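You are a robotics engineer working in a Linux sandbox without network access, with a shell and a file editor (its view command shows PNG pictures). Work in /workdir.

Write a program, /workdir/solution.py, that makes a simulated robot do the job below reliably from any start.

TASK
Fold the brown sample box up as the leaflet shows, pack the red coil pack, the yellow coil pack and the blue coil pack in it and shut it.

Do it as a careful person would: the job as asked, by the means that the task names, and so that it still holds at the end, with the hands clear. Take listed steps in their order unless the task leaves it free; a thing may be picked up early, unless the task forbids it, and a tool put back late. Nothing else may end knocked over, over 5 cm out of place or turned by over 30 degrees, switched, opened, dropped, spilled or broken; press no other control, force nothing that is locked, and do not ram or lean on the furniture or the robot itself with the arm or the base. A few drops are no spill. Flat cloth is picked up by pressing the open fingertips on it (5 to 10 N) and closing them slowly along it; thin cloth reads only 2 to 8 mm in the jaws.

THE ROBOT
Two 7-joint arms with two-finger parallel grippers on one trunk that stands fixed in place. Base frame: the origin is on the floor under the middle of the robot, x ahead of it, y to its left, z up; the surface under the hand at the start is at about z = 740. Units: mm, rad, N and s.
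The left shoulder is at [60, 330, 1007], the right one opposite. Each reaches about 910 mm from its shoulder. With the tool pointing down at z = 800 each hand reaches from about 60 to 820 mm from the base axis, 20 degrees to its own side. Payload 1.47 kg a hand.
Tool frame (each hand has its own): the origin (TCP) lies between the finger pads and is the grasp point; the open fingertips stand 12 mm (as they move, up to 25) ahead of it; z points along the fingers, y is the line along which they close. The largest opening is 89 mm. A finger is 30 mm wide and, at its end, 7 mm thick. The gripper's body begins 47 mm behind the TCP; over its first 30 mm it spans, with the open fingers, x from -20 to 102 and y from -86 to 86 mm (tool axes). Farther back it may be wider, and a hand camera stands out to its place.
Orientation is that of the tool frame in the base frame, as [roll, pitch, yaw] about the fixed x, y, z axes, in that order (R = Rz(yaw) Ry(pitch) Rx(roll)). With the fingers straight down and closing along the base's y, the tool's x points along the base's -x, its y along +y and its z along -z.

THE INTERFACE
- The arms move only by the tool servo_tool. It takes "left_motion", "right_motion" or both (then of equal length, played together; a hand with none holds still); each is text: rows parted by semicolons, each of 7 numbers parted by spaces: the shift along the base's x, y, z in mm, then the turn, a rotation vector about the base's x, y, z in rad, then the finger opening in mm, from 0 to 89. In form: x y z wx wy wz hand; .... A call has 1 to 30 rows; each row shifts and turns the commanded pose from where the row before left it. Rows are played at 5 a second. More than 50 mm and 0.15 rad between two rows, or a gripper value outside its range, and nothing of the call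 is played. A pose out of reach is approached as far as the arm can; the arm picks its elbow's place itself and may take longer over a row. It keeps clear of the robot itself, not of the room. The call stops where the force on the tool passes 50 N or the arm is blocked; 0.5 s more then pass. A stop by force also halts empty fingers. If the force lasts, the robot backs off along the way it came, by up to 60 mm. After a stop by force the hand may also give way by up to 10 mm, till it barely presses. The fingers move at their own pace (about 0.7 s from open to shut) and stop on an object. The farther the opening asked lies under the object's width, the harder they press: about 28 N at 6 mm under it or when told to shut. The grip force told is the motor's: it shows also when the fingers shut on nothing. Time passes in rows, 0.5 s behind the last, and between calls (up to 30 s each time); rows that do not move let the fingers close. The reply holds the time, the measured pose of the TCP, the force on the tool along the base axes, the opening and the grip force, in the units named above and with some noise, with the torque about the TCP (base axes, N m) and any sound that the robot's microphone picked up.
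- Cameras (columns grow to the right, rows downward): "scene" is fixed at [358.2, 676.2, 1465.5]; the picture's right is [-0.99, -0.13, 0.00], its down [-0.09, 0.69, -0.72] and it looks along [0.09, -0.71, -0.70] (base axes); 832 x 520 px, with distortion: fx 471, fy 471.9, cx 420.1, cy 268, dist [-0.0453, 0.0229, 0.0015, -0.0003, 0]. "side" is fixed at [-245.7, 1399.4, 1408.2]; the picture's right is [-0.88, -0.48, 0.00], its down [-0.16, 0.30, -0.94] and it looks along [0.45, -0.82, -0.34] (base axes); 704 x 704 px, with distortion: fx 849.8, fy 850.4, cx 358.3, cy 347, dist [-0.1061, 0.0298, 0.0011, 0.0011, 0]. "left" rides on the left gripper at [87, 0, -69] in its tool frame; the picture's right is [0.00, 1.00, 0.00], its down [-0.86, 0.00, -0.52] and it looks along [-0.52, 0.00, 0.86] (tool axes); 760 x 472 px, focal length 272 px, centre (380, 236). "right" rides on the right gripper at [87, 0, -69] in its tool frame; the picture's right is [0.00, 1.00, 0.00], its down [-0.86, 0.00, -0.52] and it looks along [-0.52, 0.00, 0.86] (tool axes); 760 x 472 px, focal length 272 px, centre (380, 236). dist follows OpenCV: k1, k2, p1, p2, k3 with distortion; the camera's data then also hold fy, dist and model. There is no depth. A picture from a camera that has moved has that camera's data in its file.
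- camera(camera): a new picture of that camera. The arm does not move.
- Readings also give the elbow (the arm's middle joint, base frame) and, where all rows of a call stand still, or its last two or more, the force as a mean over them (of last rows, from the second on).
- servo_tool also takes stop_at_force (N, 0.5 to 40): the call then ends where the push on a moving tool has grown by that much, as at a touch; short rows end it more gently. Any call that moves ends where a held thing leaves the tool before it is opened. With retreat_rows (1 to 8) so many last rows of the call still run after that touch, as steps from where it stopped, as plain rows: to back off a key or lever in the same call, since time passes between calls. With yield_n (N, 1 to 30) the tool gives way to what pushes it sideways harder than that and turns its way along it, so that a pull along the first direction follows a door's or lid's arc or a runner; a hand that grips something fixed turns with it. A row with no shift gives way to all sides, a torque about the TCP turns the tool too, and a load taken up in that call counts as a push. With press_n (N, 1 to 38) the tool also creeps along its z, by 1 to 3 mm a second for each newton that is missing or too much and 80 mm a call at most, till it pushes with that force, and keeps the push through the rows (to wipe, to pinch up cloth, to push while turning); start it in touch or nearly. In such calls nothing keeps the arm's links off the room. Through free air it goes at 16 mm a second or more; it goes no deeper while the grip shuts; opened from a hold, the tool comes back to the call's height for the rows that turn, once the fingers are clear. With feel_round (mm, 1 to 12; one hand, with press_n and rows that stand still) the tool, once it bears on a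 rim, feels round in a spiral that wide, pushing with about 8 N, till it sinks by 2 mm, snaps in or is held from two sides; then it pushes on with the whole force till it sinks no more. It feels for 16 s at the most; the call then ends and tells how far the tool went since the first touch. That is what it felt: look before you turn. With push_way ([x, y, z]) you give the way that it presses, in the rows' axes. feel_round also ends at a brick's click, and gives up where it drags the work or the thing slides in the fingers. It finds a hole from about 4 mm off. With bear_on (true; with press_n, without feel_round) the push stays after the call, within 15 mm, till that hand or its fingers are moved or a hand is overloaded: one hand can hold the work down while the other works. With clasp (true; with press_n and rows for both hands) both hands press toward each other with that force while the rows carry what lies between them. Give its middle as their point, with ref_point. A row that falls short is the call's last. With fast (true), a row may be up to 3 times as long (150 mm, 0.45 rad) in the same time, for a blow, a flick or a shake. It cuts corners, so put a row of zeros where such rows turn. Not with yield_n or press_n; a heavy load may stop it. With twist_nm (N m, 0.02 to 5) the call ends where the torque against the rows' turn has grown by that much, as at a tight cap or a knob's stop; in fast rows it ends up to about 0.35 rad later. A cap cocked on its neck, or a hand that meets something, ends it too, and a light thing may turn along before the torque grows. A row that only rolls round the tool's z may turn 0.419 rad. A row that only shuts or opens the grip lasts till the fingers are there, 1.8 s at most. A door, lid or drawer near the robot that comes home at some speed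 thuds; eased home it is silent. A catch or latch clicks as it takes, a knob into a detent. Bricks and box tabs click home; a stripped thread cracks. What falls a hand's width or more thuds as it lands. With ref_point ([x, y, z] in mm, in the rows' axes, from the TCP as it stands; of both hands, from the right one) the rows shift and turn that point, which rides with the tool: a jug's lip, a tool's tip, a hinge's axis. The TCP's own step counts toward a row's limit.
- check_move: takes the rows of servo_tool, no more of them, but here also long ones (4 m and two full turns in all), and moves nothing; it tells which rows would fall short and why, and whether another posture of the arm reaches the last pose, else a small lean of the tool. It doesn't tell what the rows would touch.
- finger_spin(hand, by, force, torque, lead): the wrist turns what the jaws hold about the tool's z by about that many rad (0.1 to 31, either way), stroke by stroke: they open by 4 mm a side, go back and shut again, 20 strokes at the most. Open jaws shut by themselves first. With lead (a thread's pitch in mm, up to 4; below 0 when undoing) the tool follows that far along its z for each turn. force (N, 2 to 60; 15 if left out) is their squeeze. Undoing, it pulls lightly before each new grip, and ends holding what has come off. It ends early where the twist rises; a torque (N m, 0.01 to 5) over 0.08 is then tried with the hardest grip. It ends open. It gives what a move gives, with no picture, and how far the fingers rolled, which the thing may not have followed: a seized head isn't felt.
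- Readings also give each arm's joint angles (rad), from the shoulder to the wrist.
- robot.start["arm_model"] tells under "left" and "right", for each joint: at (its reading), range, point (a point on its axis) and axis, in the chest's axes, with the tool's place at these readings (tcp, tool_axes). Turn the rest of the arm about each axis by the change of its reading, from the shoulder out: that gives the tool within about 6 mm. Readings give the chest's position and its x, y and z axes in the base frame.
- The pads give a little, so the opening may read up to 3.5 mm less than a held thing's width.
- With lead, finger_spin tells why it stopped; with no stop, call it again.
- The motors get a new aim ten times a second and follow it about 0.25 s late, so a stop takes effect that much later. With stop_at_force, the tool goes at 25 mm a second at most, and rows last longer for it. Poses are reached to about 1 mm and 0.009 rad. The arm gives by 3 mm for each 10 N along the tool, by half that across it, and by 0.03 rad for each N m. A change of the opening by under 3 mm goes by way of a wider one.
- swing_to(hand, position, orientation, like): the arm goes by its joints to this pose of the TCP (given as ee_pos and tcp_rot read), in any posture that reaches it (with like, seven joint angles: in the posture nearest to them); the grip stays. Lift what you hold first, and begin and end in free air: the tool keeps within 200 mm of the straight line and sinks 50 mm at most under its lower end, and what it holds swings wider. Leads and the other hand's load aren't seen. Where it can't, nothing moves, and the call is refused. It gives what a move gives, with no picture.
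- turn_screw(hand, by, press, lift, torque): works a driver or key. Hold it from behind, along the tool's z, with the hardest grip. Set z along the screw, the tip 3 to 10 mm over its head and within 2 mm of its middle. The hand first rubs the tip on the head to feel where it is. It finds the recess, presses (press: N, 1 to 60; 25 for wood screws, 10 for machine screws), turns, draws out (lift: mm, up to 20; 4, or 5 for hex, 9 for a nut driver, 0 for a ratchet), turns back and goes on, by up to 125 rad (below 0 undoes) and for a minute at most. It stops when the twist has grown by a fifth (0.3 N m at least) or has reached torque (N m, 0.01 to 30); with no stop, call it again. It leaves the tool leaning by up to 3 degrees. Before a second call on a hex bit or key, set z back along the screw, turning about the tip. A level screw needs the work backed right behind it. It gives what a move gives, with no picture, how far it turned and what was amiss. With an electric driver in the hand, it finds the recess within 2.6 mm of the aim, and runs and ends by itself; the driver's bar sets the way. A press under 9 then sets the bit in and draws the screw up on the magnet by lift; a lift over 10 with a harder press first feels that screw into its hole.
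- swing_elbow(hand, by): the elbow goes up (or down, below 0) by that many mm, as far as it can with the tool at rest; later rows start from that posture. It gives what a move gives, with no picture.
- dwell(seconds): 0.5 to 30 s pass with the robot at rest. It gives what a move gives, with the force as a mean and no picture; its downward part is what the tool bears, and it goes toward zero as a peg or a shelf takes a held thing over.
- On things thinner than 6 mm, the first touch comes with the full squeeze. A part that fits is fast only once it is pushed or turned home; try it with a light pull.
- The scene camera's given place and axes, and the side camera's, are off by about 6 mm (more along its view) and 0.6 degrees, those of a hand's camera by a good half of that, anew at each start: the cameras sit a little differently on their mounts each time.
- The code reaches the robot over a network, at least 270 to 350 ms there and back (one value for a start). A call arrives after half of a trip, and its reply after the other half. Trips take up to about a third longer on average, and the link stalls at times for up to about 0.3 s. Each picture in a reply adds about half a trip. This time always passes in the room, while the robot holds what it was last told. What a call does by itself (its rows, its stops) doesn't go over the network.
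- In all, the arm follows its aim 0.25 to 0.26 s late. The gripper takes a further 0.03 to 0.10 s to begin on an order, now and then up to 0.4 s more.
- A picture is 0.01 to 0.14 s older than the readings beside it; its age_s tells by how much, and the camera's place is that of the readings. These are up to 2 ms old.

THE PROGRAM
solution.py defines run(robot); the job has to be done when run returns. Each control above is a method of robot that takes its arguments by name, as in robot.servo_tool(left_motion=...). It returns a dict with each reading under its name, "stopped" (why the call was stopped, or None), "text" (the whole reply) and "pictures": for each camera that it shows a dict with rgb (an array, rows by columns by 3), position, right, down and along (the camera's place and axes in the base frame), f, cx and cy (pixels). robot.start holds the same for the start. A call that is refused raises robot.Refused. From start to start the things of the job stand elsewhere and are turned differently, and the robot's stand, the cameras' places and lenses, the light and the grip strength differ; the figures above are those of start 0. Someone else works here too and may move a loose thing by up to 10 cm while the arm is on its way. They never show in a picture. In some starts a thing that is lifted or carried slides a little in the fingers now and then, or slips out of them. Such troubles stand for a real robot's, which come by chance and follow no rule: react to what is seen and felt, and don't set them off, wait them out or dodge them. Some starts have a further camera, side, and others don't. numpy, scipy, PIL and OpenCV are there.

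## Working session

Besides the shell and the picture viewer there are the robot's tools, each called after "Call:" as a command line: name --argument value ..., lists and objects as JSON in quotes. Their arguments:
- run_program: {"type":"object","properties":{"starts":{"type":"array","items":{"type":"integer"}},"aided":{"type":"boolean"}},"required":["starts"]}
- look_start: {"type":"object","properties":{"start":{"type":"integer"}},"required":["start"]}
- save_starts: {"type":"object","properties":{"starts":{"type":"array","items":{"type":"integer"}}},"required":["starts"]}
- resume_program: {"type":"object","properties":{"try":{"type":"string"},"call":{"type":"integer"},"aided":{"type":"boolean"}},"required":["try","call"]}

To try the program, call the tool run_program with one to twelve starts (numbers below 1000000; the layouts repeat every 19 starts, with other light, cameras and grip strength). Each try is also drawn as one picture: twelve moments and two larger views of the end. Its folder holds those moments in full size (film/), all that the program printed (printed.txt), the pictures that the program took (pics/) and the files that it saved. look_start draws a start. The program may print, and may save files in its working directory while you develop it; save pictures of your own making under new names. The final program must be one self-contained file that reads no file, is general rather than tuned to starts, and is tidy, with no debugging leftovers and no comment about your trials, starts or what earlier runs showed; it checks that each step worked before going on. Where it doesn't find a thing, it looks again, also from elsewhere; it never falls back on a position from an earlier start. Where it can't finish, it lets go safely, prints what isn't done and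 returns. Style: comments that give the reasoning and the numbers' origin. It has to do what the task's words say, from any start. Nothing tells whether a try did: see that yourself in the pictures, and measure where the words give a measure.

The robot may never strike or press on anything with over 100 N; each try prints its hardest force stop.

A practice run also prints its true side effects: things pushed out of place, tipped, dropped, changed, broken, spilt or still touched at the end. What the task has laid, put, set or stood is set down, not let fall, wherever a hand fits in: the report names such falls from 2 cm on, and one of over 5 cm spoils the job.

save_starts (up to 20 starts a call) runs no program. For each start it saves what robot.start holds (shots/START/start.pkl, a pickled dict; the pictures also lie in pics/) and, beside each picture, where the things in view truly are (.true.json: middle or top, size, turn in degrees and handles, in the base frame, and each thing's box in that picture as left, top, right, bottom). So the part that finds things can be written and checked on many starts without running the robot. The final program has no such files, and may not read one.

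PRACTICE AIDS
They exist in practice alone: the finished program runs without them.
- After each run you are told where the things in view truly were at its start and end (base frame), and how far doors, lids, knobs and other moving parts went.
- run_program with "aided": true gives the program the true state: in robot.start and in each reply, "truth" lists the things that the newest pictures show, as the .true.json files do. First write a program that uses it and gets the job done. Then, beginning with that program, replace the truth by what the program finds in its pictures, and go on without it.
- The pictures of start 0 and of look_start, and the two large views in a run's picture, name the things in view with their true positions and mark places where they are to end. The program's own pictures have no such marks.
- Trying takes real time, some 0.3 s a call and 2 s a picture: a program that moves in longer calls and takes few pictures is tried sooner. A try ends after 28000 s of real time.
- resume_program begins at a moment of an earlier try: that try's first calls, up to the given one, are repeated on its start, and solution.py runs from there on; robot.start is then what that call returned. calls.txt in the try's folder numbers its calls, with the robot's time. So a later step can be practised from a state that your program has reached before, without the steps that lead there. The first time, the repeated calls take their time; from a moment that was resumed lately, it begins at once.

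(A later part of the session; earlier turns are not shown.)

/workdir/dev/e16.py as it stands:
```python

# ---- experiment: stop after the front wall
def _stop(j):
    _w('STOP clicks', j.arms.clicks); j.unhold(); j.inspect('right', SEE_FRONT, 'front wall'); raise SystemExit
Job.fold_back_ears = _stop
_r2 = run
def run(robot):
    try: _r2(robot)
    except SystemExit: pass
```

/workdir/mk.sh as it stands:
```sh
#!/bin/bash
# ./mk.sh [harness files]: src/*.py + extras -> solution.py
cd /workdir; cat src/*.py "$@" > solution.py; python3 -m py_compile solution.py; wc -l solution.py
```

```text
truly, parts that move: brown sample box left side turns from 90 (shut) to 0 (open) degrees: 0 at the start, 0 to 157.6 on the way, 90.3 at the end; brown sample box back wall turns from 90 (shut) to 0 (open) degrees: -0 at the start, -0 to 90.5 on the way, 87.5 at the end; brown sample box left back ear turns from 90 (shut) to 0 (open) degrees: 0 at the start, -68.4 to 138.5 on the way, 89.4 at the end; brown sample box right side turns from 90 (shut) to 0 (open) degrees: 0 at the start, 0 to 149.7 on the way, 89.6 at the end; brown sample box right back ear turns from 90 (shut) to 0 (open) degrees: 0 at the start, -40.7 to 135.5 on the way, 89.4 at the end; brown sample box front wall turns from 90 (shut) to 0 (open) degrees: -0 at the start, -0.1 to 90.6 on the way, 89.4 at the end; brown sample box lid turns from 90 (shut) to 0 (open) degrees: 0 at the start, -1.4 to 94.7 on the way, 94.7 at the end; brown sample box left lid wing turns from 90 (shut) to 0 (open) degrees: 0 at the start, 0 to 152.5 on the way, 89.9 at the end
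The box is folded, packed and shut.

start 624: the program ran to its end; ended at 1006 s after 489 calls; force stops 0; side effects: none; picture: runs/060_start624/film.png
truly, at the start (base frame, mm): brown sample box middle [411.0, 236.0, 741.0], turned -30.0 degrees; red coil pack middle [518.0, -118.0, 757.0], turned 161.0 degrees; brown sample box inside top [411.0, 238.0, 743.0], turned -30.0 degrees; yellow coil pack middle [495.0, -180.0, 757.0], turned 156.0 degrees; blue coil pack middle [471.0, -242.0, 757.0], turned 160.0 degrees; brown sample box right side middle [506.0, 181.0, 741.0], turned to 0.0 degrees (shut 90.0, open 0.0); brown sample box back wall middle [468.0, 336.0, 741.0], turned to -0.0 degrees (shut 90.0, open 0.0); brown sample box right back ear middle [564.0, 281.0, 741.0], turned to 0.0 degrees (shut 90.0, open 0.0); brown sample box front wall middle [353.0, 136.0, 741.0], turned to -0.0 degrees (shut 90.0, open 0.0); brown sample box right front ear middle [447.0, 79.0, 741.0], turned to -0.0 degrees (shut 90.0, open 0.0); brown sample box left side middle [315.0, 291.0, 741.0], turned to 0.0 degrees (shut 90.0, open 0.0); brown sample box wall top middle [339.0, 112.0, 741.0], turned to -0.0 degrees (shut 90.0, open 0.0); sample board middle [495.0, -180.0, 743.0], turned 159.0 degrees; brown sample box left back ear middle [373.0, 391.0, 741.0], turned to 0.0 degrees (shut 90.0, open 0.0); brown sample box inner wall middle [325.0, 89.0, 741.0], turned to 0.0 degrees (shut 90.0, open 0.0); brown sample box lid middle [524.0, 432.0, 741.0], turned to 0.0 degrees (shut 90.0, open 0.0)
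truly, at the end (base frame, mm): brown sample box middle [415.0, 146.0, 741.0], turned -2.0 degrees; red coil pack middle [415.0, 101.0, 754.0], turned 178.0 degrees; brown sample box inside top [415.0, 147.0, 743.0], turned -2.0 degrees; yellow coil pack middle [415.0, 147.0, 754.0], turned 178.0 degrees; blue coil pack middle [417.0, 202.0, 754.0], turned 179.0 degrees; brown sample box wall top middle [413.0, 57.0, 790.0], turned to 88.3 degrees (shut 90.0, open 0.0); brown sample box front wall middle [413.0, 54.0, 766.0], turned to 89.4 degrees (shut 90.0, open 0.0); brown sample box inner wall middle [413.0, 61.0, 766.0], turned to 90.9 degrees (shut 90.0, open 0.0); brown sample box lid flap middle [413.0, 66.0, 763.0], turned to 85.0 degrees (shut 90.0, open 0.0); brown sample box left front ear middle [355.0, 59.0, 766.0], turned to 89.6 degrees (shut 90.0, open 0.0); brown sample box right front ear middle [470.0, 55.0, 766.0], turned to 89.6 degrees (shut 90.0, open 0.0); brown sample box lid middle [416.0, 153.0, 786.0], turned to 94.7 degrees (shut 90.0, open 0.0); brown sample box left lid wing middle [335.0, 153.0, 767.0], turned to 94.7 degrees (shut 90.0, open 0.0); brown sample box left side middle [329.0, 148.0, 766.0], turned to 89.8 degrees (shut 90.0, open 0.0); brown sample box right side middle [502.0, 143.0, 766.0], turned to 89.8 degrees (shut 90.0, open 0.0); brown sample box right lid wing middle [497.0, 148.0, 767.0], turned to 91.3 degrees (shut 90.0, open 0.0)
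truly, parts that move: brown sample box right side turns from 90 (shut) to 0 (open) degrees: 0 at the start, 0 to 153.2 on the way, 89.8 at the end; brown sample box back wall turns from 90 (shut) to 0 (open) degrees: -0 at the start, -0.3 to 90.5 on the way, 87.5 at the end; brown sample box right back ear turns from 90 (shut) to 0 (open) degrees: 0 at the start, -53.8 to 137.6 on the way, 89.4 at the end; brown sample box front wall turns from 90 (shut) to 0 (open) degrees: -0 at the start, -0.1 to 90.5 on the way, 89.4 at the end; brown sample box right front ear turns from 90 (shut) to 0 (open) degrees: -0 at the start, -53.9 to 138.2 on the way, 89.6 at the end; brown sample box left side turns from 90 (shut) to 0 (open) degrees: 0 at the start, 0 to 154.8 on the way, 89.8 at the end; brown sample box wall top turns from 90 (shut) to 0 (open) degrees: -0 at the start, -0 to 97.5 on the way, 88.3 at the end; brown sample box left back ear turns from 90 (shut) to 0 (open) degrees: 0 at the start, -59.4 to 136.9 on the way, 89.4 at the end
The box is folded, packed and shut.

start 625: the program ran to its end; ended at 1024 s after 500 calls; force stops 0; side effects: none; picture: runs/060_start625/film.png
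truly, at the start (base frame, mm): brown sample box middle [491.0, 174.0, 741.0], turned 14.0 degrees; red coil pack middle [554.0, -221.0, 757.0], turned 72.0 degrees; brown sample box inside top [491.0, 175.0, 743.0], turned 14.0 degrees; yellow coil pack middle [491.0, -198.0, 757.0], turned 67.0 degrees; blue coil pack middle [429.0, -176.0, 757.0], turned 71.0 degrees; sample board middle [491.0, -198.0, 743.0], turned 70.0 degrees; brown sample box left side middle [384.0, 148.0, 741.0], turned to 0.0 degrees (shut 90.0, open 0.0); brown sample box left front ear middle [411.0, 34.0, 741.0], turned to -0.0 degrees (shut 90.0, open 0.0); brown sample box front wall middle [518.0, 61.0, 741.0], turned to -0.0 degrees (shut 90.0, open 0.0); brown sample box left back ear middle [357.0, 260.0, 741.0], turned to 0.0 degrees (shut 90.0, open 0.0); brown sample box wall top middle [525.0, 35.0, 741.0], turned to -0.0 degrees (shut 90.0, open 0.0); brown sample box inner wall middle [531.0, 8.0, 741.0], turned to 0.0 degrees (shut 90.0, open 0.0); brown sample box back wall middle [464.0, 286.0, 741.0], turned to -0.0 degrees (shut 90.0, open 0.0); brown sample box right side middle [599.0, 200.0, 741.0], turned to 0.0 degrees (shut 90.0, open 0.0); brown sample box right front ear middle [626.0, 85.0, 741.0], turned to -0.0 degrees (shut 90.0, open 0.0); brown sample box left lid wing middle [340.0, 373.0, 741.0], turned to 0.0 degrees (shut 90.0, open 0.0)
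truly, at the end (base frame, mm): brown sample box middle [416.0, 134.0, 741.0], turned -1.0 degrees; red coil pack middle [417.0, 84.0, 754.0], turned 179.0 degrees; brown sample box inside top [416.0, 135.0, 743.0], turned -1.0 degrees; yellow coil pack middle [417.0, 140.0, 754.0], turned 178.0 degrees; blue coil pack middle [418.0, 194.0, 754.0], turned 179.0 degrees; brown sample box wall top middle [414.0, 45.0, 790.0], turned to 88.0 degrees (shut 90.0, open 0.0); brown sample box front wall middle [414.0, 42.0, 766.0], turned to 89.4 degrees (shut 90.0, open 0.0); brown sample box inner wall middle [414.0, 49.0, 766.0], turned to 91.2 degrees (shut 90.0, open 0.0); brown sample box lid flap middle [414.0, 54.0, 763.0], turned to 85.1 degrees (shut 90.0, open 0.0); brown sample box right front ear middle [471.0, 44.0, 766.0], turned to 89.6 degrees (shut 90.0, open 0.0); brown sample box left front ear middle [357.0, 47.0, 765.0], turned to 89.6 degrees (shut 90.0, open 0.0); brown sample box lid middle [416.0, 141.0, 786.0], turned to 94.7 degrees (shut 90.0, open 0.0); brown sample box right side middle [502.0, 132.0, 766.0], turned to 89.9 degrees (shut 90.0, open 0.0); brown sample box left lid wing middle [335.0, 140.0, 767.0], turned to 93.6 degrees (shut 90.0, open 0.0); brown sample box right lid wing middle [498.0, 136.0, 767.0], turned to 89.5 degrees (shut 90.0, open 0.0); brown sample box left side middle [330.0, 136.0, 766.0], turned to 90.6 degrees (shut 90.0, open 0.0)
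truly, parts that move: brown sample box left side turns from 90 (shut) to 0 (open) degrees: 0 at the start, 0 to 158.2 on the way, 90.6 at the end; brown sample box left front ear turns from 90 (shut) to 0 (open) degrees: -0 at the start, -70.5 to 138.1 on the way, 89.6 at the end; brown sample box front wall turns from 90 (shut) to 0 (open) degrees: -0 at the start, -0.1 to 90.5 on the way, 89.4 at the end; brown sample box left back ear turns from 90 (shut) to 0 (open) degrees: 0 at the start, -70.4 to 136.8 on the way, 89.5 at the end; brown sample box wall top turns from 90 (shut) to 0 (open) degrees: -0 at the start, -0 to 98.3 on the way, 88 at the end; brown sample box inner wall turns from 90 (shut) to 0 (open) degrees: 0 at the start, 0 to 109.4 on the way, 91.2 at the end; brown sample box back wall turns from 90 (shut) to 0 (open) degrees: -0 at the start, -0.9 to 90.5 on the way, 87.5 at the end; brown sample box right side turns from 90 (shut) to 0 (open) degrees: 0 at the start, 0 to 157.7 on the way, 89.9 at the end
The box is folded, packed and shut.

start 626: the program ran to its end; ended at 1316 s after 676 calls; force stops 0; side effects: none; picture: runs/060_start626/film.png
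truly, at the start (base frame, mm): brown sample box middle [370.0, 82.0, 741.0], turned -18.0 degrees; red coil pack middle [347.0, -223.0, 757.0], turned -160.0 degrees; brown sample box inside top [370.0, 84.0, 743.0], turned -18.0 degrees; yellow coil pack middle [367.0, -286.0, 757.0], turned -165.0 degrees; blue coil pack middle [388.0, -349.0, 757.0], turned -161.0 degrees; sample board middle [367.0, -286.0, 743.0], turned -162.0 degrees; brown sample box right side middle [475.0, 47.0, 741.0], turned to 0.0 degrees (shut 90.0, open 0.0); brown sample box front wall middle [333.0, -28.0, 741.0], turned to -0.0 degrees (shut 90.0, open 0.0); brown sample box back wall middle [406.0, 192.0, 741.0], turned to -0.0 degrees (shut 90.0, open 0.0); brown sample box left side middle [265.0, 117.0, 741.0], turned to 0.0 degrees (shut 90.0, open 0.0); brown sample box wall top middle [324.0, -53.0, 741.0], turned to -0.0 degrees (shut 90.0, open 0.0); brown sample box right front ear middle [437.0, -64.0, 741.0], turned to -0.0 degrees (shut 90.0, open 0.0); brown sample box right back ear middle [511.0, 157.0, 741.0], turned to 0.0 degrees (shut 90.0, open 0.0); brown sample box inner wall middle [316.0, -79.0, 741.0], turned to 0.0 degrees (shut 90.0, open 0.0); brown sample box left front ear middle [228.0, 6.0, 741.0], turned to -0.0 degrees (shut 90.0, open 0.0); brown sample box left back ear middle [301.0, 227.0, 741.0], turned to 0.0 degrees (shut 90.0, open 0.0)
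truly, at the end (base frame, mm): brown sample box middle [390.0, 133.0, 741.0], turned -3.0 degrees; red coil pack middle [386.0, 87.0, 754.0], turned 177.0 degrees; brown sample box inside top [390.0, 135.0, 743.0], turned -3.0 degrees; yellow coil pack middle [391.0, 139.0, 754.0], turned 177.0 degrees; blue coil pack middle [394.0, 194.0, 754.0], turned -3.0 degrees; brown sample box wall top middle [385.0, 45.0, 790.0], turned to 84.6 degrees (shut 90.0, open 0.0); brown sample box front wall middle [385.0, 41.0, 766.0], turned to 89.4 degrees (shut 90.0, open 0.0); brown sample box inner wall middle [385.0, 49.0, 767.0], turned to 94.5 degrees (shut 90.0, open 0.0); brown sample box lid flap middle [386.0, 53.0, 763.0], turned to 85.1 degrees (shut 90.0, open 0.0); brown sample box left front ear middle [328.0, 48.0, 766.0], turned to 89.6 degrees (shut 90.0, open 0.0); brown sample box right front ear middle [442.0, 42.0, 766.0], turned to 89.6 degrees (shut 90.0, open 0.0); brown sample box lid middle [390.0, 140.0, 786.0], turned to 94.7 degrees (shut 90.0, open 0.0); brown sample box left lid wing middle [309.0, 142.0, 767.0], turned to 93.3 degrees (shut 90.0, open 0.0); brown sample box left side middle [304.0, 138.0, 766.0], turned to 90.0 degrees (shut 90.0, open 0.0); brown sample box right side middle [476.0, 129.0, 766.0], turned to 89.9 degrees (shut 90.0, open 0.0); brown sample box right lid wing middle [472.0, 133.0, 767.0], turned to 91.2 degrees (shut 90.0, open 0.0)
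truly, parts that move: brown sample box right side turns from 90 (shut) to 0 (open) degrees: 0 at the start, 0 to 155.4 on the way, 89.9 at the end; brown sample box front wall turns from 90 (shut) to 0 (open) degrees: -0 at the start, -0 to 90.6 on the way, 89.4 at the end; brown sample box back wall turns from 90 (shut) to 0 (open) degrees: -0 at the start, -0 to 90.5 on the way, 87.5 at the end; brown sample box left side turns from 90 (shut) to 0 (open) degrees: 0 at the start, 0 to 156.6 on the way, 90 at the end; brown sample box wall top turns from 90 (shut) to 0 (open) degrees: -0 at the start, -1.2 to 98.6 on the way, 84.6 at the end; brown sample box right front ear turns from 90 (shut) to 0 (open) degrees: -0 at the start, -61.2 to 139.7 on the way, 89.6 at the end; brown sample box right back ear turns from 90 (shut) to 0 (open) degrees: 0 at the start, -61.2 to 138.7 on the way, 89.4 at the end; brown sample box inner wall turns from 90 (shut) to 0 (open) degrees: 0 at the start, -0.8 to 109.1 on the way, 94.5 at the end
Could not fold the front wall up and roll it over: the front wall does not come up from the table.
Could not fold the front wall up and roll it over: the front wall does not come up from the table.
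Could not pack the blue coil pack: the pack has turned in the fingers.
The box is folded, packed and shut.

start 627: the program ran to its end; ended at 1022 s after 519 calls; force stops 0; side effects: none; picture: runs/060_start627/film.png
truly, at the start (base frame, mm): brown sample box middle [401.0, 12.0, 741.0], turned -7.0 degrees; red coil pack middle [563.0, -335.0, 757.0], turned 69.0 degrees; brown sample box inside top [401.0, 13.0, 743.0], turned -7.0 degrees; yellow coil pack middle [503.0, -308.0, 757.0], turned 64.0 degrees; blue coil pack middle [442.0, -282.0, 757.0], turned 68.0 degrees; brown sample box back wall middle [415.0, 126.0, 741.0], turned to -0.0 degrees (shut 90.0, open 0.0); brown sample box right back ear middle [525.0, 112.0, 741.0], turned to 0.0 degrees (shut 90.0, open 0.0); brown sample box right side middle [511.0, -2.0, 741.0], turned to 0.0 degrees (shut 90.0, open 0.0); brown sample box left back ear middle [305.0, 140.0, 741.0], turned to 0.0 degrees (shut 90.0, open 0.0); brown sample box left side middle [291.0, 25.0, 741.0], turned to 0.0 degrees (shut 90.0, open 0.0); brown sample box lid middle [429.0, 236.0, 741.0], turned to 0.0 degrees (shut 90.0, open 0.0); brown sample box right lid wing middle [529.0, 227.0, 741.0], turned to 0.0 degrees (shut 90.0, open 0.0); brown sample box front wall middle [386.0, -103.0, 741.0], turned to -0.0 degrees (shut 90.0, open 0.0); brown sample box right front ear middle [496.0, -119.0, 741.0], turned to -0.0 degrees (shut 90.0, open 0.0); brown sample box wall top middle [383.0, -131.0, 741.0], turned to -0.0 degrees (shut 90.0, open 0.0); sample board middle [503.0, -308.0, 743.0], turned 67.0 degrees
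truly, at the end (base frame, mm): brown sample box middle [419.0, 149.0, 741.0], turned -4.0 degrees; red coil pack middle [419.0, 103.0, 754.0], turned 176.0 degrees; brown sample box inside top [419.0, 151.0, 743.0], turned -4.0 degrees; yellow coil pack middle [420.0, 154.0, 754.0], turned 176.0 degrees; blue coil pack middle [426.0, 206.0, 754.0], turned 176.0 degrees; brown sample box wall top middle [412.0, 61.0, 790.0], turned to 88.5 degrees (shut 90.0, open 0.0); brown sample box front wall middle [412.0, 58.0, 766.0], turned to 89.4 degrees (shut 90.0, open 0.0); brown sample box inner wall middle [413.0, 65.0, 766.0], turned to 90.7 degrees (shut 90.0, open 0.0); brown sample box lid flap middle [413.0, 70.0, 763.0], turned to 85.1 degrees (shut 90.0, open 0.0); brown sample box right front ear middle [470.0, 57.0, 766.0], turned to 89.6 degrees (shut 90.0, open 0.0); brown sample box left front ear middle [355.0, 66.0, 766.0], turned to 89.6 degrees (shut 90.0, open 0.0); brown sample box lid middle [420.0, 156.0, 786.0], turned to 94.6 degrees (shut 90.0, open 0.0); brown sample box right lid wing middle [500.0, 148.0, 767.0], turned to 93.6 degrees (shut 90.0, open 0.0); brown sample box right side middle [505.0, 143.0, 766.0], turned to 89.8 degrees (shut 90.0, open 0.0); brown sample box left lid wing middle [338.0, 160.0, 767.0], turned to 91.8 degrees (shut 90.0, open 0.0); brown sample box left side middle [333.0, 156.0, 766.0], turned to 89.8 degrees (shut 90.0, open 0.0)
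truly, parts that move: brown sample box back wall turns from 90 (shut) to 0 (open) degrees: -0 at the start, -0 to 90.5 on the way, 87.5 at the end; brown sample box right back ear turns from 90 (shut) to 0 (open) degrees: 0 at the start, -63.6 to 137 on the way, 89.4 at the end; brown sample box right side turns from 90 (shut) to 0 (open) degrees: 0 at the start, 0 to 156.2 on the way, 89.8 at the end; brown sample box left back ear turns from 90 (shut) to 0 (open) degrees: 0 at the start, -49.1 to 138 on the way, 89.4 at the end; brown sample box left side turns from 90 (shut) to 0 (open) degrees: 0 at the start, 0 to 151.8 on the way, 89.8 at the end; brown sample box lid turns from 90 (shut) to 0 (open) degrees: 0 at the start, -1.4 to 94.7 on the way, 94.6 at the end; brown sample box right lid wing turns from 90 (shut) to 0 (open) degrees: 0 at the start, 0 to 157.1 on the way, 93.6 at the end; brown sample box front wall turns from 90 (shut) to 0 (open) degrees: -0 at the start, -0.1 to 90.5 on the way, 89.4 at the end
The box is folded, packed and shut.

start 628: the program ran to its end; ended at 1034 s after 502 calls; force stops 0; side effects: none; picture: runs/060_start628/film.png
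truly, at the start (base frame, mm): brown sample box middle [414.0, 152.0, 741.0], turned -31.0 degrees; red coil pack middle [448.0, -169.0, 757.0], turned -85.0 degrees; brown sample box inside top [415.0, 154.0, 743.0], turned -31.0 degrees; yellow coil pack middle [514.0, -166.0, 757.0], turned -90.0 degrees; blue coil pack middle [580.0, -162.0, 757.0], turned -86.0 degrees; brown sample box right side middle [509.0, 95.0, 741.0], turned to 0.0 degrees (shut 90.0, open 0.0); brown sample box back wall middle [474.0, 251.0, 741.0], turned to -0.0 degrees (shut 90.0, open 0.0); brown sample box front wall middle [355.0, 53.0, 741.0], turned to -0.0 degrees (shut 90.0, open 0.0); sample board middle [514.0, -166.0, 743.0], turned -87.0 degrees; brown sample box right back ear middle [569.0, 194.0, 741.0], turned to 0.0 degrees (shut 90.0, open 0.0); brown sample box left side middle [320.0, 209.0, 741.0], turned to 0.0 degrees (shut 90.0, open 0.0); brown sample box right front ear middle [449.0, -6.0, 741.0], turned to -0.0 degrees (shut 90.0, open 0.0); brown sample box wall top middle [341.0, 29.0, 741.0], turned to -0.0 degrees (shut 90.0, open 0.0); brown sample box inner wall middle [327.0, 6.0, 741.0], turned to 0.0 degrees (shut 90.0, open 0.0); brown sample box left back ear middle [379.0, 308.0, 741.0], turned to 0.0 degrees (shut 90.0, open 0.0); brown sample box left front ear middle [259.0, 108.0, 741.0], turned to -0.0 degrees (shut 90.0, open 0.0)
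truly, at the end (base frame, mm): brown sample box middle [418.0, 142.0, 741.0], turned 0.0 degrees; red coil pack middle [420.0, 99.0, 754.0], turned 1.0 degrees; brown sample box inside top [418.0, 144.0, 743.0], turned 0.0 degrees; yellow coil pack middle [419.0, 150.0, 754.0], turned 1.0 degrees; blue coil pack middle [420.0, 203.0, 754.0], turned 1.0 degrees; brown sample box wall top middle [418.0, 54.0, 790.0], turned to 87.9 degrees (shut 90.0, open 0.0); brown sample box front wall middle [418.0, 51.0, 766.0], turned to 89.4 degrees (shut 90.0, open 0.0); brown sample box inner wall middle [418.0, 58.0, 766.0], turned to 91.3 degrees (shut 90.0, open 0.0); brown sample box lid flap middle [418.0, 62.0, 763.0], turned to 85.0 degrees (shut 90.0, open 0.0); brown sample box right front ear middle [475.0, 54.0, 766.0], turned to 89.6 degrees (shut 90.0, open 0.0); brown sample box left front ear middle [361.0, 54.0, 766.0], turned to 89.6 degrees (shut 90.0, open 0.0); brown sample box lid middle [418.0, 150.0, 786.0], turned to 94.7 degrees (shut 90.0, open 0.0); brown sample box right side middle [504.0, 143.0, 766.0], turned to 89.9 degrees (shut 90.0, open 0.0); brown sample box right lid wing middle [500.0, 147.0, 767.0], turned to 90.4 degrees (shut 90.0, open 0.0); brown sample box left lid wing middle [337.0, 147.0, 767.0], turned to 92.6 degrees (shut 90.0, open 0.0); brown sample box left side middle [331.0, 142.0, 766.0], turned to 89.8 degrees (shut 90.0, open 0.0)
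truly, parts that move: brown sample box right side turns from 90 (shut) to 0 (open) degrees: 0 at the start, 0 to 157.6 on the way, 89.9 at the end; brown sample box back wall turns from 90 (shut) to 0 (open) degrees: -0 at the start, -0 to 90.5 on the way, 87.5 at the end; brown sample box front wall turns from 90 (shut) to 0 (open) degrees: -0 at the start, -0.1 to 90.5 on the way, 89.4 at the end; brown sample box right back ear turns from 90 (shut) to 0 (open) degrees: 0 at the start, -68.3 to 138.2 on the way, 89.4 at the end; brown sample box left side turns from 90 (shut) to 0 (open) degrees: 0 at the start, 0 to 157.7 on the way, 89.8 at the end; brown sample box right front ear turns from 90 (shut) to 0 (open) degrees: -0 at the start, -68.4 to 139.8 on the way, 89.6 at the end; brown sample box wall top turns from 90 (shut) to 0 (open) degrees: -0 at the start, -0 to 98.2 on the way, 87.9 at the end; brown sample box inner wall turns from 90 (shut) to 0 (open) degrees: 0 at the start, 0 to 108.9 on the way, 91.3 at the end
The box is folded, packed and shut.

start 629: the program ran to its end; ended at 1042 s after 501 calls; force stops 0; side effects: none; picture: runs/060_start629/film.png
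truly, at the start (base frame, mm): brown sample box middle [420.0, 192.0, 741.0], turned 15.0 degrees; red coil pack middle [555.0, -222.0, 757.0], turned 71.0 degrees; brown sample box inside top [419.0, 194.0, 743.0], turned 15.0 degrees; yellow coil pack middle [493.0, -198.0, 757.0], turned 66.0 degrees; blue coil pack middle [431.0, -175.0, 757.0], turned 70.0 degrees; sample board middle [493.0, -198.0, 743.0], turned 69.0 degrees; brown sample box back wall middle [390.0, 304.0, 741.0], turned to -0.0 degrees (shut 90.0, open 0.0); brown sample box left side middle [313.0, 164.0, 741.0], turned to 0.0 degrees (shut 90.0, open 0.0); brown sample box right side middle [527.0, 221.0, 741.0], turned to 0.0 degrees (shut 90.0, open 0.0); brown sample box front wall middle [449.0, 80.0, 741.0], turned to -0.0 degrees (shut 90.0, open 0.0); brown sample box left back ear middle [284.0, 276.0, 741.0], turned to 0.0 degrees (shut 90.0, open 0.0); brown sample box right back ear middle [497.0, 332.0, 741.0], turned to 0.0 degrees (shut 90.0, open 0.0); brown sample box wall top middle [456.0, 54.0, 741.0], turned to -0.0 degrees (shut 90.0, open 0.0); brown sample box inner wall middle [463.0, 28.0, 741.0], turned to 0.0 degrees (shut 90.0, open 0.0); brown sample box left front ear middle [343.0, 51.0, 741.0], turned to -0.0 degrees (shut 90.0, open 0.0); brown sample box right front ear middle [556.0, 107.0, 741.0], turned to -0.0 degrees (shut 90.0, open 0.0)
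truly, at the end (base frame, mm): brown sample box middle [409.0, 127.0, 741.0], turned -1.0 degrees; red coil pack middle [410.0, 82.0, 754.0], turned 179.0 degrees; brown sample box inside top [409.0, 129.0, 743.0], turned -1.0 degrees; yellow coil pack middle [409.0, 130.0, 754.0], turned 179.0 degrees; blue coil pack middle [411.0, 185.0, 754.0], turned 179.0 degrees; brown sample box wall top middle [406.0, 38.0, 790.0], turned to 87.4 degrees (shut 90.0, open 0.0); brown sample box front wall middle [406.0, 35.0, 766.0], turned to 89.4 degrees (shut 90.0, open 0.0); brown sample box inner wall middle [407.0, 42.0, 766.0], turned to 91.7 degrees (shut 90.0, open 0.0); brown sample box lid flap middle [407.0, 47.0, 763.0], turned to 85.1 degrees (shut 90.0, open 0.0); brown sample box right front ear middle [464.0, 37.0, 766.0], turned to 89.6 degrees (shut 90.0, open 0.0); brown sample box left front ear middle [350.0, 40.0, 765.0], turned to 89.6 degrees (shut 90.0, open 0.0); brown sample box lid middle [409.0, 134.0, 786.0], turned to 94.7 degrees (shut 90.0, open 0.0); brown sample box right side middle [495.0, 125.0, 766.0], turned to 89.6 degrees (shut 90.0, open 0.0); brown sample box right lid wing middle [491.0, 129.0, 767.0], turned to 89.7 degrees (shut 90.0, open 0.0); brown sample box left side middle [322.0, 129.0, 766.0], turned to 90.9 degrees (shut 90.0, open 0.0); brown sample box left lid wing middle [327.0, 133.0, 767.0], turned to 92.1 degrees (shut 90.0, open 0.0)
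truly, parts that move: brown sample box back wall turns from 90 (shut) to 0 (open) degrees: -0 at the start, -0 to 90.5 on the way, 87.5 at the end; brown sample box left side turns from 90 (shut) to 0 (open) degrees: 0 at the start, 0 to 157.6 on the way, 90.9 at the end; brown sample box right side turns from 90 (shut) to 0 (open) degrees: 0 at the start, 0 to 148.9 on the way, 89.6 at the end; brown sample box front wall turns from 90 (shut) to 0 (open) degrees: -0 at the start, -0.1 to 90.5 on the way, 89.4 at the end; brown sample box left back ear turns from 90 (shut) to 0 (open) degrees: 0 at the start, -68.5 to 139.2 on the way, 89.5 at the end; brown sample box right back ear turns from 90 (shut) to 0 (open) degrees: 0 at the start, -37.6 to 139.4 on the way, 89.4 at the end; brown sample box wall top turns from 90 (shut) to 0 (open) degrees: -0 at the start, -0 to 98.4 on the way, 87.4 at the end; brown sample box inner wall turns from 90 (shut) to 0 (open) degrees: 0 at the start, 0 to 109.2 on the way, 91.7 at the end
The box is folded, packed and shut.

start 630: the program ran to its end; ended at 1024 s after 510 calls; force stops 0; side effects: none; picture: runs/060_start630/film.png
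truly, at the start (base frame, mm): brown sample box middle [472.0, 227.0, 741.0], turned 31.0 degrees; red coil pack middle [620.0, -195.0, 757.0], turned 61.0 degrees; brown sample box inside top [471.0, 228.0, 743.0], turned 31.0 degrees; yellow coil pack middle [563.0, -160.0, 757.0], turned 56.0 degrees; blue coil pack middle [507.0, -126.0, 757.0], turned 60.0 degrees; brown sample box left side middle [377.0, 171.0, 741.0], turned to 0.0 degrees (shut 90.0, open 0.0); brown sample box left front ear middle [437.0, 70.0, 741.0], turned to -0.0 degrees (shut 90.0, open 0.0); brown sample box front wall middle [531.0, 127.0, 741.0], turned to -0.0 degrees (shut 90.0, open 0.0); sample board middle [563.0, -160.0, 743.0], turned 59.0 degrees; brown sample box wall top middle [545.0, 104.0, 741.0], turned to -0.0 degrees (shut 90.0, open 0.0); brown sample box inner wall middle [559.0, 81.0, 741.0], turned to 0.0 degrees (shut 90.0, open 0.0); brown sample box left back ear middle [318.0, 270.0, 741.0], turned to 0.0 degrees (shut 90.0, open 0.0); brown sample box back wall middle [413.0, 327.0, 741.0], turned to -0.0 degrees (shut 90.0, open 0.0); brown sample box right side middle [567.0, 283.0, 741.0], turned to 0.0 degrees (shut 90.0, open 0.0); brown sample box right front ear middle [627.0, 182.0, 741.0], turned to -0.0 degrees (shut 90.0, open 0.0); brown sample box right back ear middle [508.0, 382.0, 741.0], turned to 0.0 degrees (shut 90.0, open 0.0)
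truly, at the end (base frame, mm): brown sample box middle [467.0, 155.0, 741.0], turned -2.0 degrees; red coil pack middle [466.0, 105.0, 754.0], turned 178.0 degrees; brown sample box inside top [467.0, 156.0, 743.0], turned -2.0 degrees; yellow coil pack middle [471.0, 158.0, 754.0], turned 178.0 degrees; blue coil pack middle [469.0, 213.0, 754.0], turned 179.0 degrees; brown sample box wall top middle [464.0, 66.0, 790.0], turned to 87.1 degrees (shut 90.0, open 0.0); brown sample box front wall middle [464.0, 63.0, 766.0], turned to 89.4 degrees (shut 90.0, open 0.0); brown sample box inner wall middle [465.0, 70.0, 766.0], turned to 92.1 degrees (shut 90.0, open 0.0); brown sample box lid flap middle [465.0, 75.0, 763.0], turned to 85.1 degrees (shut 90.0, open 0.0); brown sample box right front ear middle [522.0, 65.0, 766.0], turned to 89.6 degrees (shut 90.0, open 0.0); brown sample box left front ear middle [408.0, 68.0, 765.0], turned to 89.6 degrees (shut 90.0, open 0.0); brown sample box lid middle [467.0, 162.0, 786.0], turned to 94.6 degrees (shut 90.0, open 0.0); brown sample box left lid wing middle [387.0, 162.0, 767.0], turned to 94.5 degrees (shut 90.0, open 0.0); brown sample box right lid wing middle [549.0, 157.0, 767.0], turned to 91.9 degrees (shut 90.0, open 0.0); brown sample box right side middle [554.0, 152.0, 766.0], turned to 89.9 degrees (shut 90.0, open 0.0); brown sample box left side middle [381.0, 157.0, 766.0], turned to 90.9 degrees (shut 90.0, open 0.0)
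truly, parts that move: brown sample box left side turns from 90 (shut) to 0 (open) degrees: 0 at the start, 0 to 157.7 on the way, 90.9 at the end; brown sample box left front ear turns from 90 (shut) to 0 (open) degrees: -0 at the start, -68.6 to 167.2 on the way, 89.6 at the end; brown sample box front wall turns from 90 (shut) to 0 (open) degrees: -0 at the start, -0.1 to 90.6 on the way, 89.4 at the end; brown sample box wall top turns from 90 (shut) to 0 (open) degrees: -0 at the start, -0 to 98.2 on the way, 87.1 at the end; brown sample box inner wall turns from 90 (shut) to 0 (open) degrees: 0 at the start, 0 to 109.4 on the way, 92.1 at the end; brown sample box left back ear turns from 90 (shut) to 0 (open) degrees: 0 at the start, -68.6 to 140.3 on the way, 89.5 at the end; brown sample box back wall turns from 90 (shut) to 0 (open) degrees: -0 at the start, -0.6 to 90.5 on the way, 87.5 at the end; brown sample box right side turns from 90 (shut) to 0 (open) degrees: 0 at the start, 0 to 158.3 on the way, 89.9 at the end
The box is folded, packed and shut.

start 631: the program ran to its end; ended at 1007 s after 491 calls; force stops 0; side effects: none; picture: runs/060_start631/film.png
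truly, at the start (base frame, mm): brown sample box middle [421.0, 64.0, 741.0], turned 29.0 degrees; red coil pack middle [556.0, -183.0, 757.0], turned -126.0 degrees; brown sample box inside top [421.0, 65.0, 743.0], turned 29.0 degrees; yellow coil pack middle [608.0, -224.0, 757.0], turned -131.0 degrees; blue coil pack middle [660.0, -265.0, 757.0], turned -127.0 degrees; brown sample box right side middle [518.0, 117.0, 741.0], turned to 0.0 degrees (shut 90.0, open 0.0); brown sample box back wall middle [366.0, 165.0, 741.0], turned to -0.0 degrees (shut 90.0, open 0.0); brown sample box front wall middle [477.0, -38.0, 741.0], turned to -0.0 degrees (shut 90.0, open 0.0); brown sample box right back ear middle [463.0, 218.0, 741.0], turned to 0.0 degrees (shut 90.0, open 0.0); brown sample box right front ear middle [575.0, 14.0, 741.0], turned to -0.0 degrees (shut 90.0, open 0.0); brown sample box wall top middle [490.0, -62.0, 741.0], turned to -0.0 degrees (shut 90.0, open 0.0); brown sample box left side middle [324.0, 10.0, 741.0], turned to 0.0 degrees (shut 90.0, open 0.0); brown sample box inner wall middle [503.0, -86.0, 741.0], turned to 0.0 degrees (shut 90.0, open 0.0); brown sample box left back ear middle [269.0, 112.0, 741.0], turned to 0.0 degrees (shut 90.0, open 0.0); brown sample box left front ear middle [381.0, -93.0, 741.0], turned to -0.0 degrees (shut 90.0, open 0.0); box leaflet middle [727.0, 189.0, 873.0], turned -93.0 degrees
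truly, at the end (base frame, mm): brown sample box middle [412.0, 124.0, 741.0], turned -2.0 degrees; red coil pack middle [411.0, 78.0, 754.0], turned -2.0 degrees; brown sample box inside top [412.0, 126.0, 743.0], turned -2.0 degrees; yellow coil pack middle [413.0, 129.0, 754.0], turned -2.0 degrees; blue coil pack middle [415.0, 180.0, 754.0], turned -1.0 degrees; brown sample box wall top middle [410.0, 35.0, 790.0], turned to 89.9 degrees (shut 90.0, open 0.0); brown sample box front wall middle [410.0, 32.0, 766.0], turned to 89.4 degrees (shut 90.0, open 0.0); brown sample box inner wall middle [410.0, 39.0, 766.0], turned to 89.2 degrees (shut 90.0, open 0.0); brown sample box lid flap middle [410.0, 44.0, 763.0], turned to 85.0 degrees (shut 90.0, open 0.0); brown sample box right front ear middle [467.0, 34.0, 766.0], turned to 89.6 degrees (shut 90.0, open 0.0); brown sample box left front ear middle [353.0, 37.0, 766.0], turned to 89.6 degrees (shut 90.0, open 0.0); brown sample box lid middle [412.0, 131.0, 786.0], turned to 94.7 degrees (shut 90.0, open 0.0); brown sample box right side middle [499.0, 122.0, 766.0], turned to 89.9 degrees (shut 90.0, open 0.0); brown sample box right lid wing middle [494.0, 126.0, 767.0], turned to 90.4 degrees (shut 90.0, open 0.0); brown sample box left lid wing middle [331.0, 131.0, 767.0], turned to 92.2 degrees (shut 90.0, open 0.0); brown sample box left side middle [326.0, 126.0, 766.0], turned to 89.9 degrees (shut 90.0, open 0.0)
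truly, parts that move: brown sample box right side turns from 90 (shut) to 0 (open) degrees: 0 at the start, 0 to 158 on the way, 89.9 at the end; brown sample box back wall turns from 90 (shut) to 0 (open) degrees: -0 at the start, -0.2 to 90.5 on the way, 87.5 at the end; brown sample box front wall turns from 90 (shut) to 0 (open) degrees: -0 at the start, -0.1 to 90.5 on the way, 89.4 at the end; brown sample box right back ear turns from 90 (shut) to 0 (open) degrees: 0 at the start, -69.8 to 138.6 on the way, 89.4 at the end; brown sample box right front ear turns from 90 (shut) to 0 (open) degrees: -0 at the start, -69.8 to 139.4 on the way, 89.6 at the end; brown sample box wall top turns from 90 (shut) to 0 (open) degrees: -0 at the start, -0 to 98.1 on the way, 89.9 at the end; brown sample box left side turns from 90 (shut) to 0 (open) degrees: 0 at the start, 0 to 157.7 on the way, 89.9 at the end; brown sample box inner wall turns from 90 (shut) to 0 (open) degrees: 0 at the start, 0 to 102.3 on the way, 89.2 at the end
The box is folded, packed and shut.

start 632: the program ran to its end; ended at 1084 s after 534 calls; force stops 0; side effects: none; picture: runs/060_start632/film.png
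truly, at the start (base frame, mm): brown sample box middle [469.0, 231.0, 741.0], turned 31.0 degrees; red coil pack middle [482.0, -188.0, 757.0], turned 37.0 degrees; brown sample box inside top [468.0, 233.0, 743.0], turned 31.0 degrees; yellow coil pack middle [445.0, -133.0, 757.0], turned 32.0 degrees; blue coil pack middle [407.0, -79.0, 757.0], turned 36.0 degrees; brown sample box left side middle [375.0, 174.0, 741.0], turned to 0.0 degrees (shut 90.0, open 0.0); brown sample box left front ear middle [435.0, 74.0, 741.0], turned to -0.0 degrees (shut 90.0, open 0.0); brown sample box front wall middle [529.0, 132.0, 741.0], turned to -0.0 degrees (shut 90.0, open 0.0); sample board middle [445.0, -133.0, 743.0], turned 35.0 degrees; brown sample box wall top middle [543.0, 108.0, 741.0], turned to -0.0 degrees (shut 90.0, open 0.0); brown sample box inner wall middle [557.0, 85.0, 741.0], turned to 0.0 degrees (shut 90.0, open 0.0); brown sample box left back ear middle [315.0, 273.0, 741.0], turned to 0.0 degrees (shut 90.0, open 0.0); brown sample box back wall middle [410.0, 330.0, 741.0], turned to -0.0 degrees (shut 90.0, open 0.0); brown sample box right side middle [564.0, 288.0, 741.0], turned to -0.0 degrees (shut 90.0, open 0.0); brown sample box right front ear middle [625.0, 188.0, 741.0], turned to -0.0 degrees (shut 90.0, open 0.0); brown sample box right back ear middle [505.0, 387.0, 741.0], turned to 0.0 degrees (shut 90.0, open 0.0)
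truly, at the end (base frame, mm): brown sample box middle [459.0, 154.0, 741.0], turned -6.0 degrees; red coil pack middle [453.0, 107.0, 754.0], turned 174.0 degrees; brown sample box inside top [459.0, 156.0, 743.0], turned -6.0 degrees; yellow coil pack middle [460.0, 160.0, 754.0], turned -6.0 degrees; blue coil pack middle [465.0, 213.0, 754.0], turned -6.0 degrees; brown sample box wall top middle [449.0, 66.0, 790.0], turned to 89.4 degrees (shut 90.0, open 0.0); brown sample box front wall middle [449.0, 63.0, 766.0], turned to 89.4 degrees (shut 90.0, open 0.0); brown sample box inner wall middle [450.0, 70.0, 766.0], turned to 89.8 degrees (shut 90.0, open 0.0); brown sample box lid flap middle [450.0, 74.0, 763.0], turned to 85.0 degrees (shut 90.0, open 0.0); brown sample box left front ear middle [392.0, 72.0, 766.0], turned to 89.6 degrees (shut 90.0, open 0.0); brown sample box right front ear middle [506.0, 60.0, 766.0], turned to 89.6 degrees (shut 90.0, open 0.0); brown sample box lid middle [459.0, 161.0, 786.0], turned to 94.7 degrees (shut 90.0, open 0.0); sample board middle [445.0, -133.0, 743.0], turned 35.0 degrees; brown sample box left side middle [373.0, 163.0, 766.0], turned to 90.0 degrees (shut 90.0, open 0.0); brown sample box right side middle [545.0, 145.0, 766.0], turned to 90.0 degrees (shut 90.0, open 0.0); brown sample box left lid wing middle [377.0, 167.0, 767.0], turned to 89.1 degrees (shut 90.0, open 0.0)
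truly, parts that move: brown sample box left side turns from 90 (shut) to 0 (open) degrees: 0 at the start, 0 to 153.7 on the way, 90 at the end; brown sample box left front ear turns from 90 (shut) to 0 (open) degrees: -0 at the start, -55.7 to 140.4 on the way, 89.6 at the end; brown sample box front wall turns from 90 (shut) to 0 (open) degrees: -0 at the start, -0.1 to 90.5 on the way, 89.4 at the end; brown sample box wall top turns from 90 (shut) to 0 (open) degrees: -0 at the start, -0.2 to 98.3 on the way, 89.4 at the end; brown sample box inner wall turns from 90 (shut) to 0 (open) degrees: 0 at the start, -0.1 to 108.9 on the way, 89.8 at the end; brown sample box left back ear turns from 90 (shut) to 0 (open) degrees: 0 at the start, -55.6 to 139 on the way, 89.4 at the end; brown sample box back wall turns from 90 (shut) to 0 (open) degrees: -0 at the start, -0.1 to 90.5 on the way, 87.5 at the end; brown sample box right side turns from 90 (shut) to 0 (open) degrees: -0 at the start, -0 to 157.6 on the way, 90 at the end
The box is folded, packed and shut.
```

View /workdir/runs/060_start626/film.png

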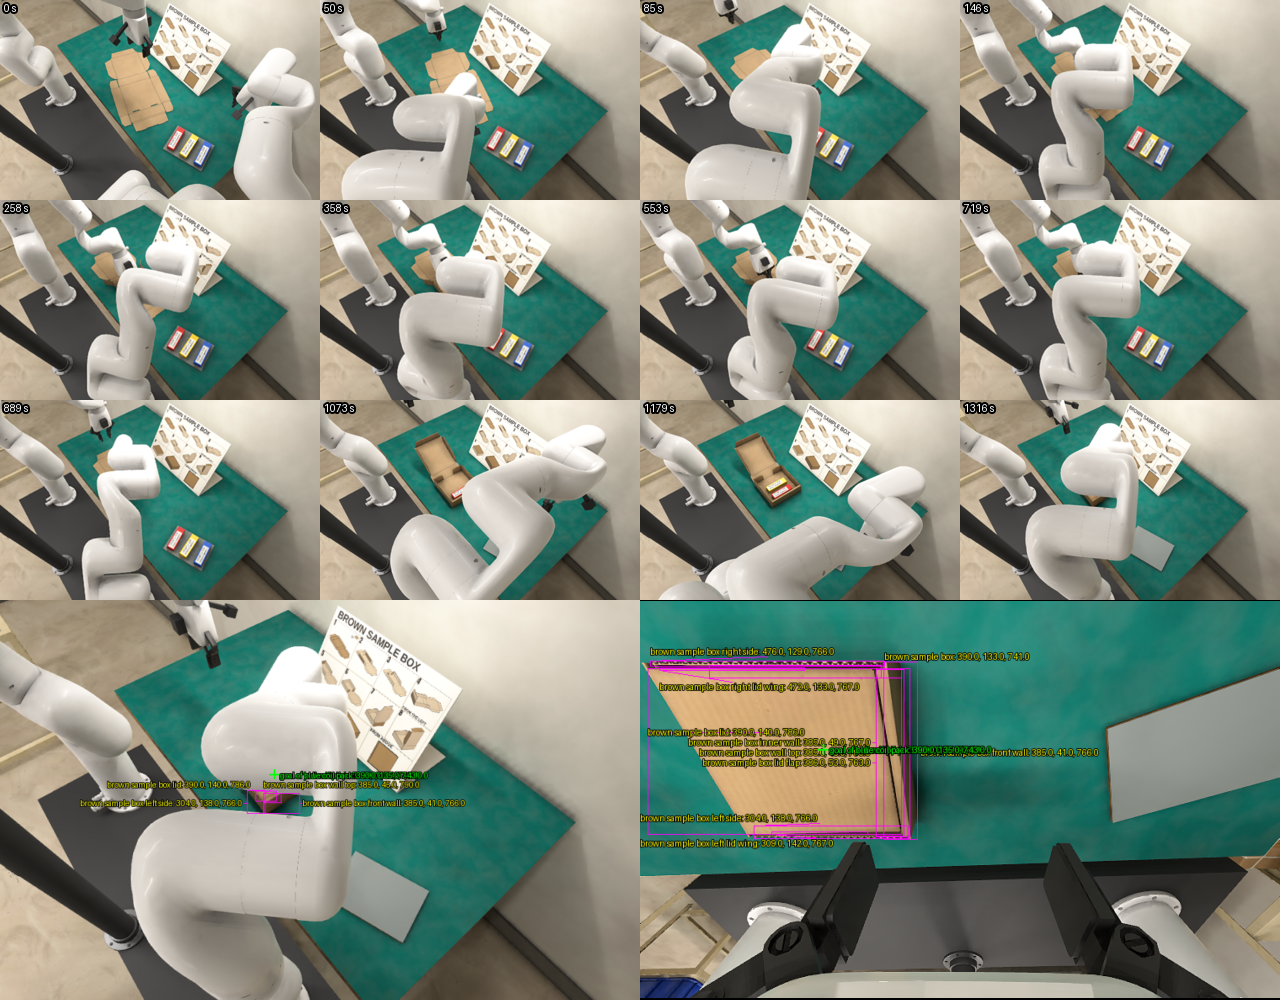

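```bash
cd /workdir; ls runs/060_start626 | head; sed -n 175,260p runs/060_start626/calls.txt | cut -c1-200
```

```text
calls.txt
film
film.png
pics
printed.txt
solution.py
175 349.6 s servo_tool
176 351.6 s servo_tool
177 356.2 s servo_tool
178 358.4 s servo_tool
179 360.2 s servo_tool
180 360.5 s camera
181 362.0 s servo_tool
182 363.6 s servo_tool
183 365.0 s servo_tool
184 366.4 s servo_tool
185 368.5 s servo_tool
186 370.1 s servo_tool
187 372.1 s servo_tool
188 376.7 s servo_tool
189 378.9 s servo_tool
190 380.9 s servo_tool
191 381.2 s camera
192 382.7 s servo_tool
193 384.3 s servo_tool
194 385.7 s servo_tool
195 387.1 s servo_tool
196 389.3 s servo_tool
197 390.9 s servo_tool
198 392.8 s servo_tool
199 397.4 s servo_tool
200 399.6 s servo_tool
201 401.6 s servo_tool
202 401.9 s camera
203 403.4 s servo_tool
204 405.0 s servo_tool
205 406.4 s servo_tool
206 407.7 s servo_tool
207 409.9 s servo_tool
208 411.5 s servo_tool
209 413.5 s servo_tool
210 418.1 s servo_tool
211 420.3 s servo_tool
212 422.3 s servo_tool
213 422.6 s camera
214 424.9 s servo_tool
215 426.4 s servo_tool
216 427.6 s servo_tool
217 429.0 s servo_tool
218 433.4 s servo_tool
219 434.9 s swing_to
220 435.9 s servo_tool
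221 438.5 s servo_tool
222 442.0 s servo_tool
223 446.4 s servo_tool
224 446.7 s camera
225 447.1 s camera
226 448.9 s servo_tool
227 451.8 s servo_tool
228 453.6 s servo_tool
229 455.2 s servo_tool
230 459.0 s servo_tool
231 459.3 s camera
232 461.0 s servo_tool
233 462.1 s servo_tool
234 463.3 s servo_tool
235 464.9 s servo_tool
236 466.3 s servo_tool
237 467.7 s servo_tool
238 469.9 s servo_tool
239 471.5 s servo_tool
240 473.5 s servo_tool
241 478.1 s servo_tool
242 480.3 s servo_tool
243 482.2 s servo_tool
244 482.5 s camera
245 484.0 s servo_tool
246 485.3 s servo_tool
247 486.9 s servo_tool
248 488.3 s servo_tool
249 489.7 s servo_tool
250 491.9 s servo_tool
251 493.5 s servo_tool
252 495.1 s servo_tool
253 497.3 s servo_tool
254 497.6 s camera
255 499.1 s servo_tool
256 500.2 s servo_tool
257 501.4 s servo_tool
258 503.0 s servo_tool
259 504.4 s servo_tool
260 505.8 s servo_tool
```

```bash
cd /workdir; ./mk.sh dev/harness.py dev/e16.py
```

```text
1733 solution.py
```

Call:
run_program --starts '[626]' --aided true

```text
start 626: the program ran to its end; ended at 436 s after 226 calls; force stops 0; side effects: none; picture: runs/061_start626/film.png
truly, at the start (base frame, mm): brown sample box middle [370.0, 82.0, 741.0], turned -18.0 degrees; red coil pack middle [347.0, -223.0, 757.0], turned -160.0 degrees; brown sample box inside top [370.0, 84.0, 743.0], turned -18.0 degrees; yellow coil pack middle [367.0, -286.0, 757.0], turned -165.0 degrees; blue coil pack middle [388.0, -349.0, 757.0], turned -161.0 degrees; sample board middle [367.0, -286.0, 743.0], turned -162.0 degrees; brown sample box right side middle [475.0, 47.0, 741.0], turned to 0.0 degrees (shut 90.0, open 0.0); brown sample box front wall middle [333.0, -28.0, 741.0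], turned to -0.0 degrees (shut 90.0, open 0.0); brown sample box back wall middle [406.0, 192.0, 741.0], turned to -0.0 degrees (shut 90.0, open 0.0); brown sample box left side middle [265.0, 117.0, 741.0], turned to 0.0 degrees (shut 90.0, open 0.0); brown sample box wall top middle [324.0, -53.0, 741.0], turned to -0.0 degrees (shut 90.0, open 0.0); brown sample box right front ear middle [437.0, -64.0, 741.0], turned to -0.0 degrees (shut 90.0, open 0.0); brown sample box right back ear middle [511.0, 157.0, 741.0], turned to 0.0 degrees (shut 90.0, open 0.0); brown sample box inner wall middle [316.0, -79.0, 741.0], turned to 0.0 degrees (shut 90.0, open 0.0); brown sample box left front ear middle [228.0, 6.0, 741.0], turned to -0.0 degrees (shut 90.0, open 0.0); brown sample box left back ear middle [301.0, 227.0, 741.0], turned to 0.0 degrees (shut 90.0, open 0.0)
truly, at the end (base frame, mm): brown sample box middle [384.0, 126.0, 741.0], turned -2.0 degrees; red coil pack middle [347.0, -223.0, 757.0], turned -160.0 degrees; brown sample box inside top [384.0, 128.0, 743.0], turned -2.0 degrees; yellow coil pack middle [367.0, -286.0, 757.0], turned -165.0 degrees; blue coil pack middle [388.0, -349.0, 757.0], turned -161.0 degrees; brown sample box back wall middle [387.0, 242.0, 742.0], turned to 0.1 degrees (shut 90.0, open 0.0); brown sample box left back ear middle [286.0, 240.0, 765.0], turned to -33.1 degrees (shut 90.0, open 0.0); brown sample box right back ear middle [484.0, 236.0, 765.0], turned to -24.0 degrees (shut 90.0, open 0.0); brown sample box left side middle [297.0, 129.0, 766.0], turned to 90.0 degrees (shut 90.0, open 0.0); brown sample box wall top middle [381.0, 38.0, 789.0], turned to 93.7 degrees (shut 90.0, open 0.0); brown sample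 box right side middle [470.0, 123.0, 766.0], turned to 89.9 degrees (shut 90.0, open 0.0); brown sample box front wall middle [381.0, 34.0, 766.0], turned to 89.4 degrees (shut 90.0, open 0.0); brown sample box inner wall middle [381.0, 41.0, 765.0], turned to 85.4 degrees (shut 90.0, open 0.0); brown sample box left front ear middle [324.0, 39.0, 766.0], turned to 89.6 degrees (shut 90.0, open 0.0); brown sample box right front ear middle [438.0, 36.0, 766.0], turned to 89.6 degrees (shut 90.0, open 0.0); brown sample box lid middle [390.0, 352.0, 742.0], turned to -0.2 degrees (shut 90.0, open 0.0)
truly, parts that move: brown sample box right side turns from 90 (shut) to 0 (open) degrees: 0 at the start, 0 to 152.1 on the way, 89.9 at the end; brown sample box front wall turns from 90 (shut) to 0 (open) degrees: -0 at the start, -0.1 to 90.6 on the way, 89.4 at the end; brown sample box back wall turns from 90 (shut) to 0 (open) degrees: -0 at the start, -0 to 1.8 on the way, 0.1 at the end; brown sample box left side turns from 90 (shut) to 0 (open) degrees: 0 at the start, 0 to 155.2 on the way, 90 at the end; brown sample box wall top turns from 90 (shut) to 0 (open) degrees: -0 at the start, -0 to 98.2 on the way, 93.7 at the end; brown sample box right front ear turns from 90 (shut) to 0 (open) degrees: -0 at the start, -49.6 to 135.4 on the way, 89.6 at the end; brown sample box right back ear turns from 90 (shut) to 0 (open) degrees: 0 at the start, -49.6 to 0.2 on the way, -24 at the end; brown sample box inner wall turns from 90 (shut) to 0 (open) degrees: 0 at the start, 0 to 109.1 on the way, 85.4 at the end
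```

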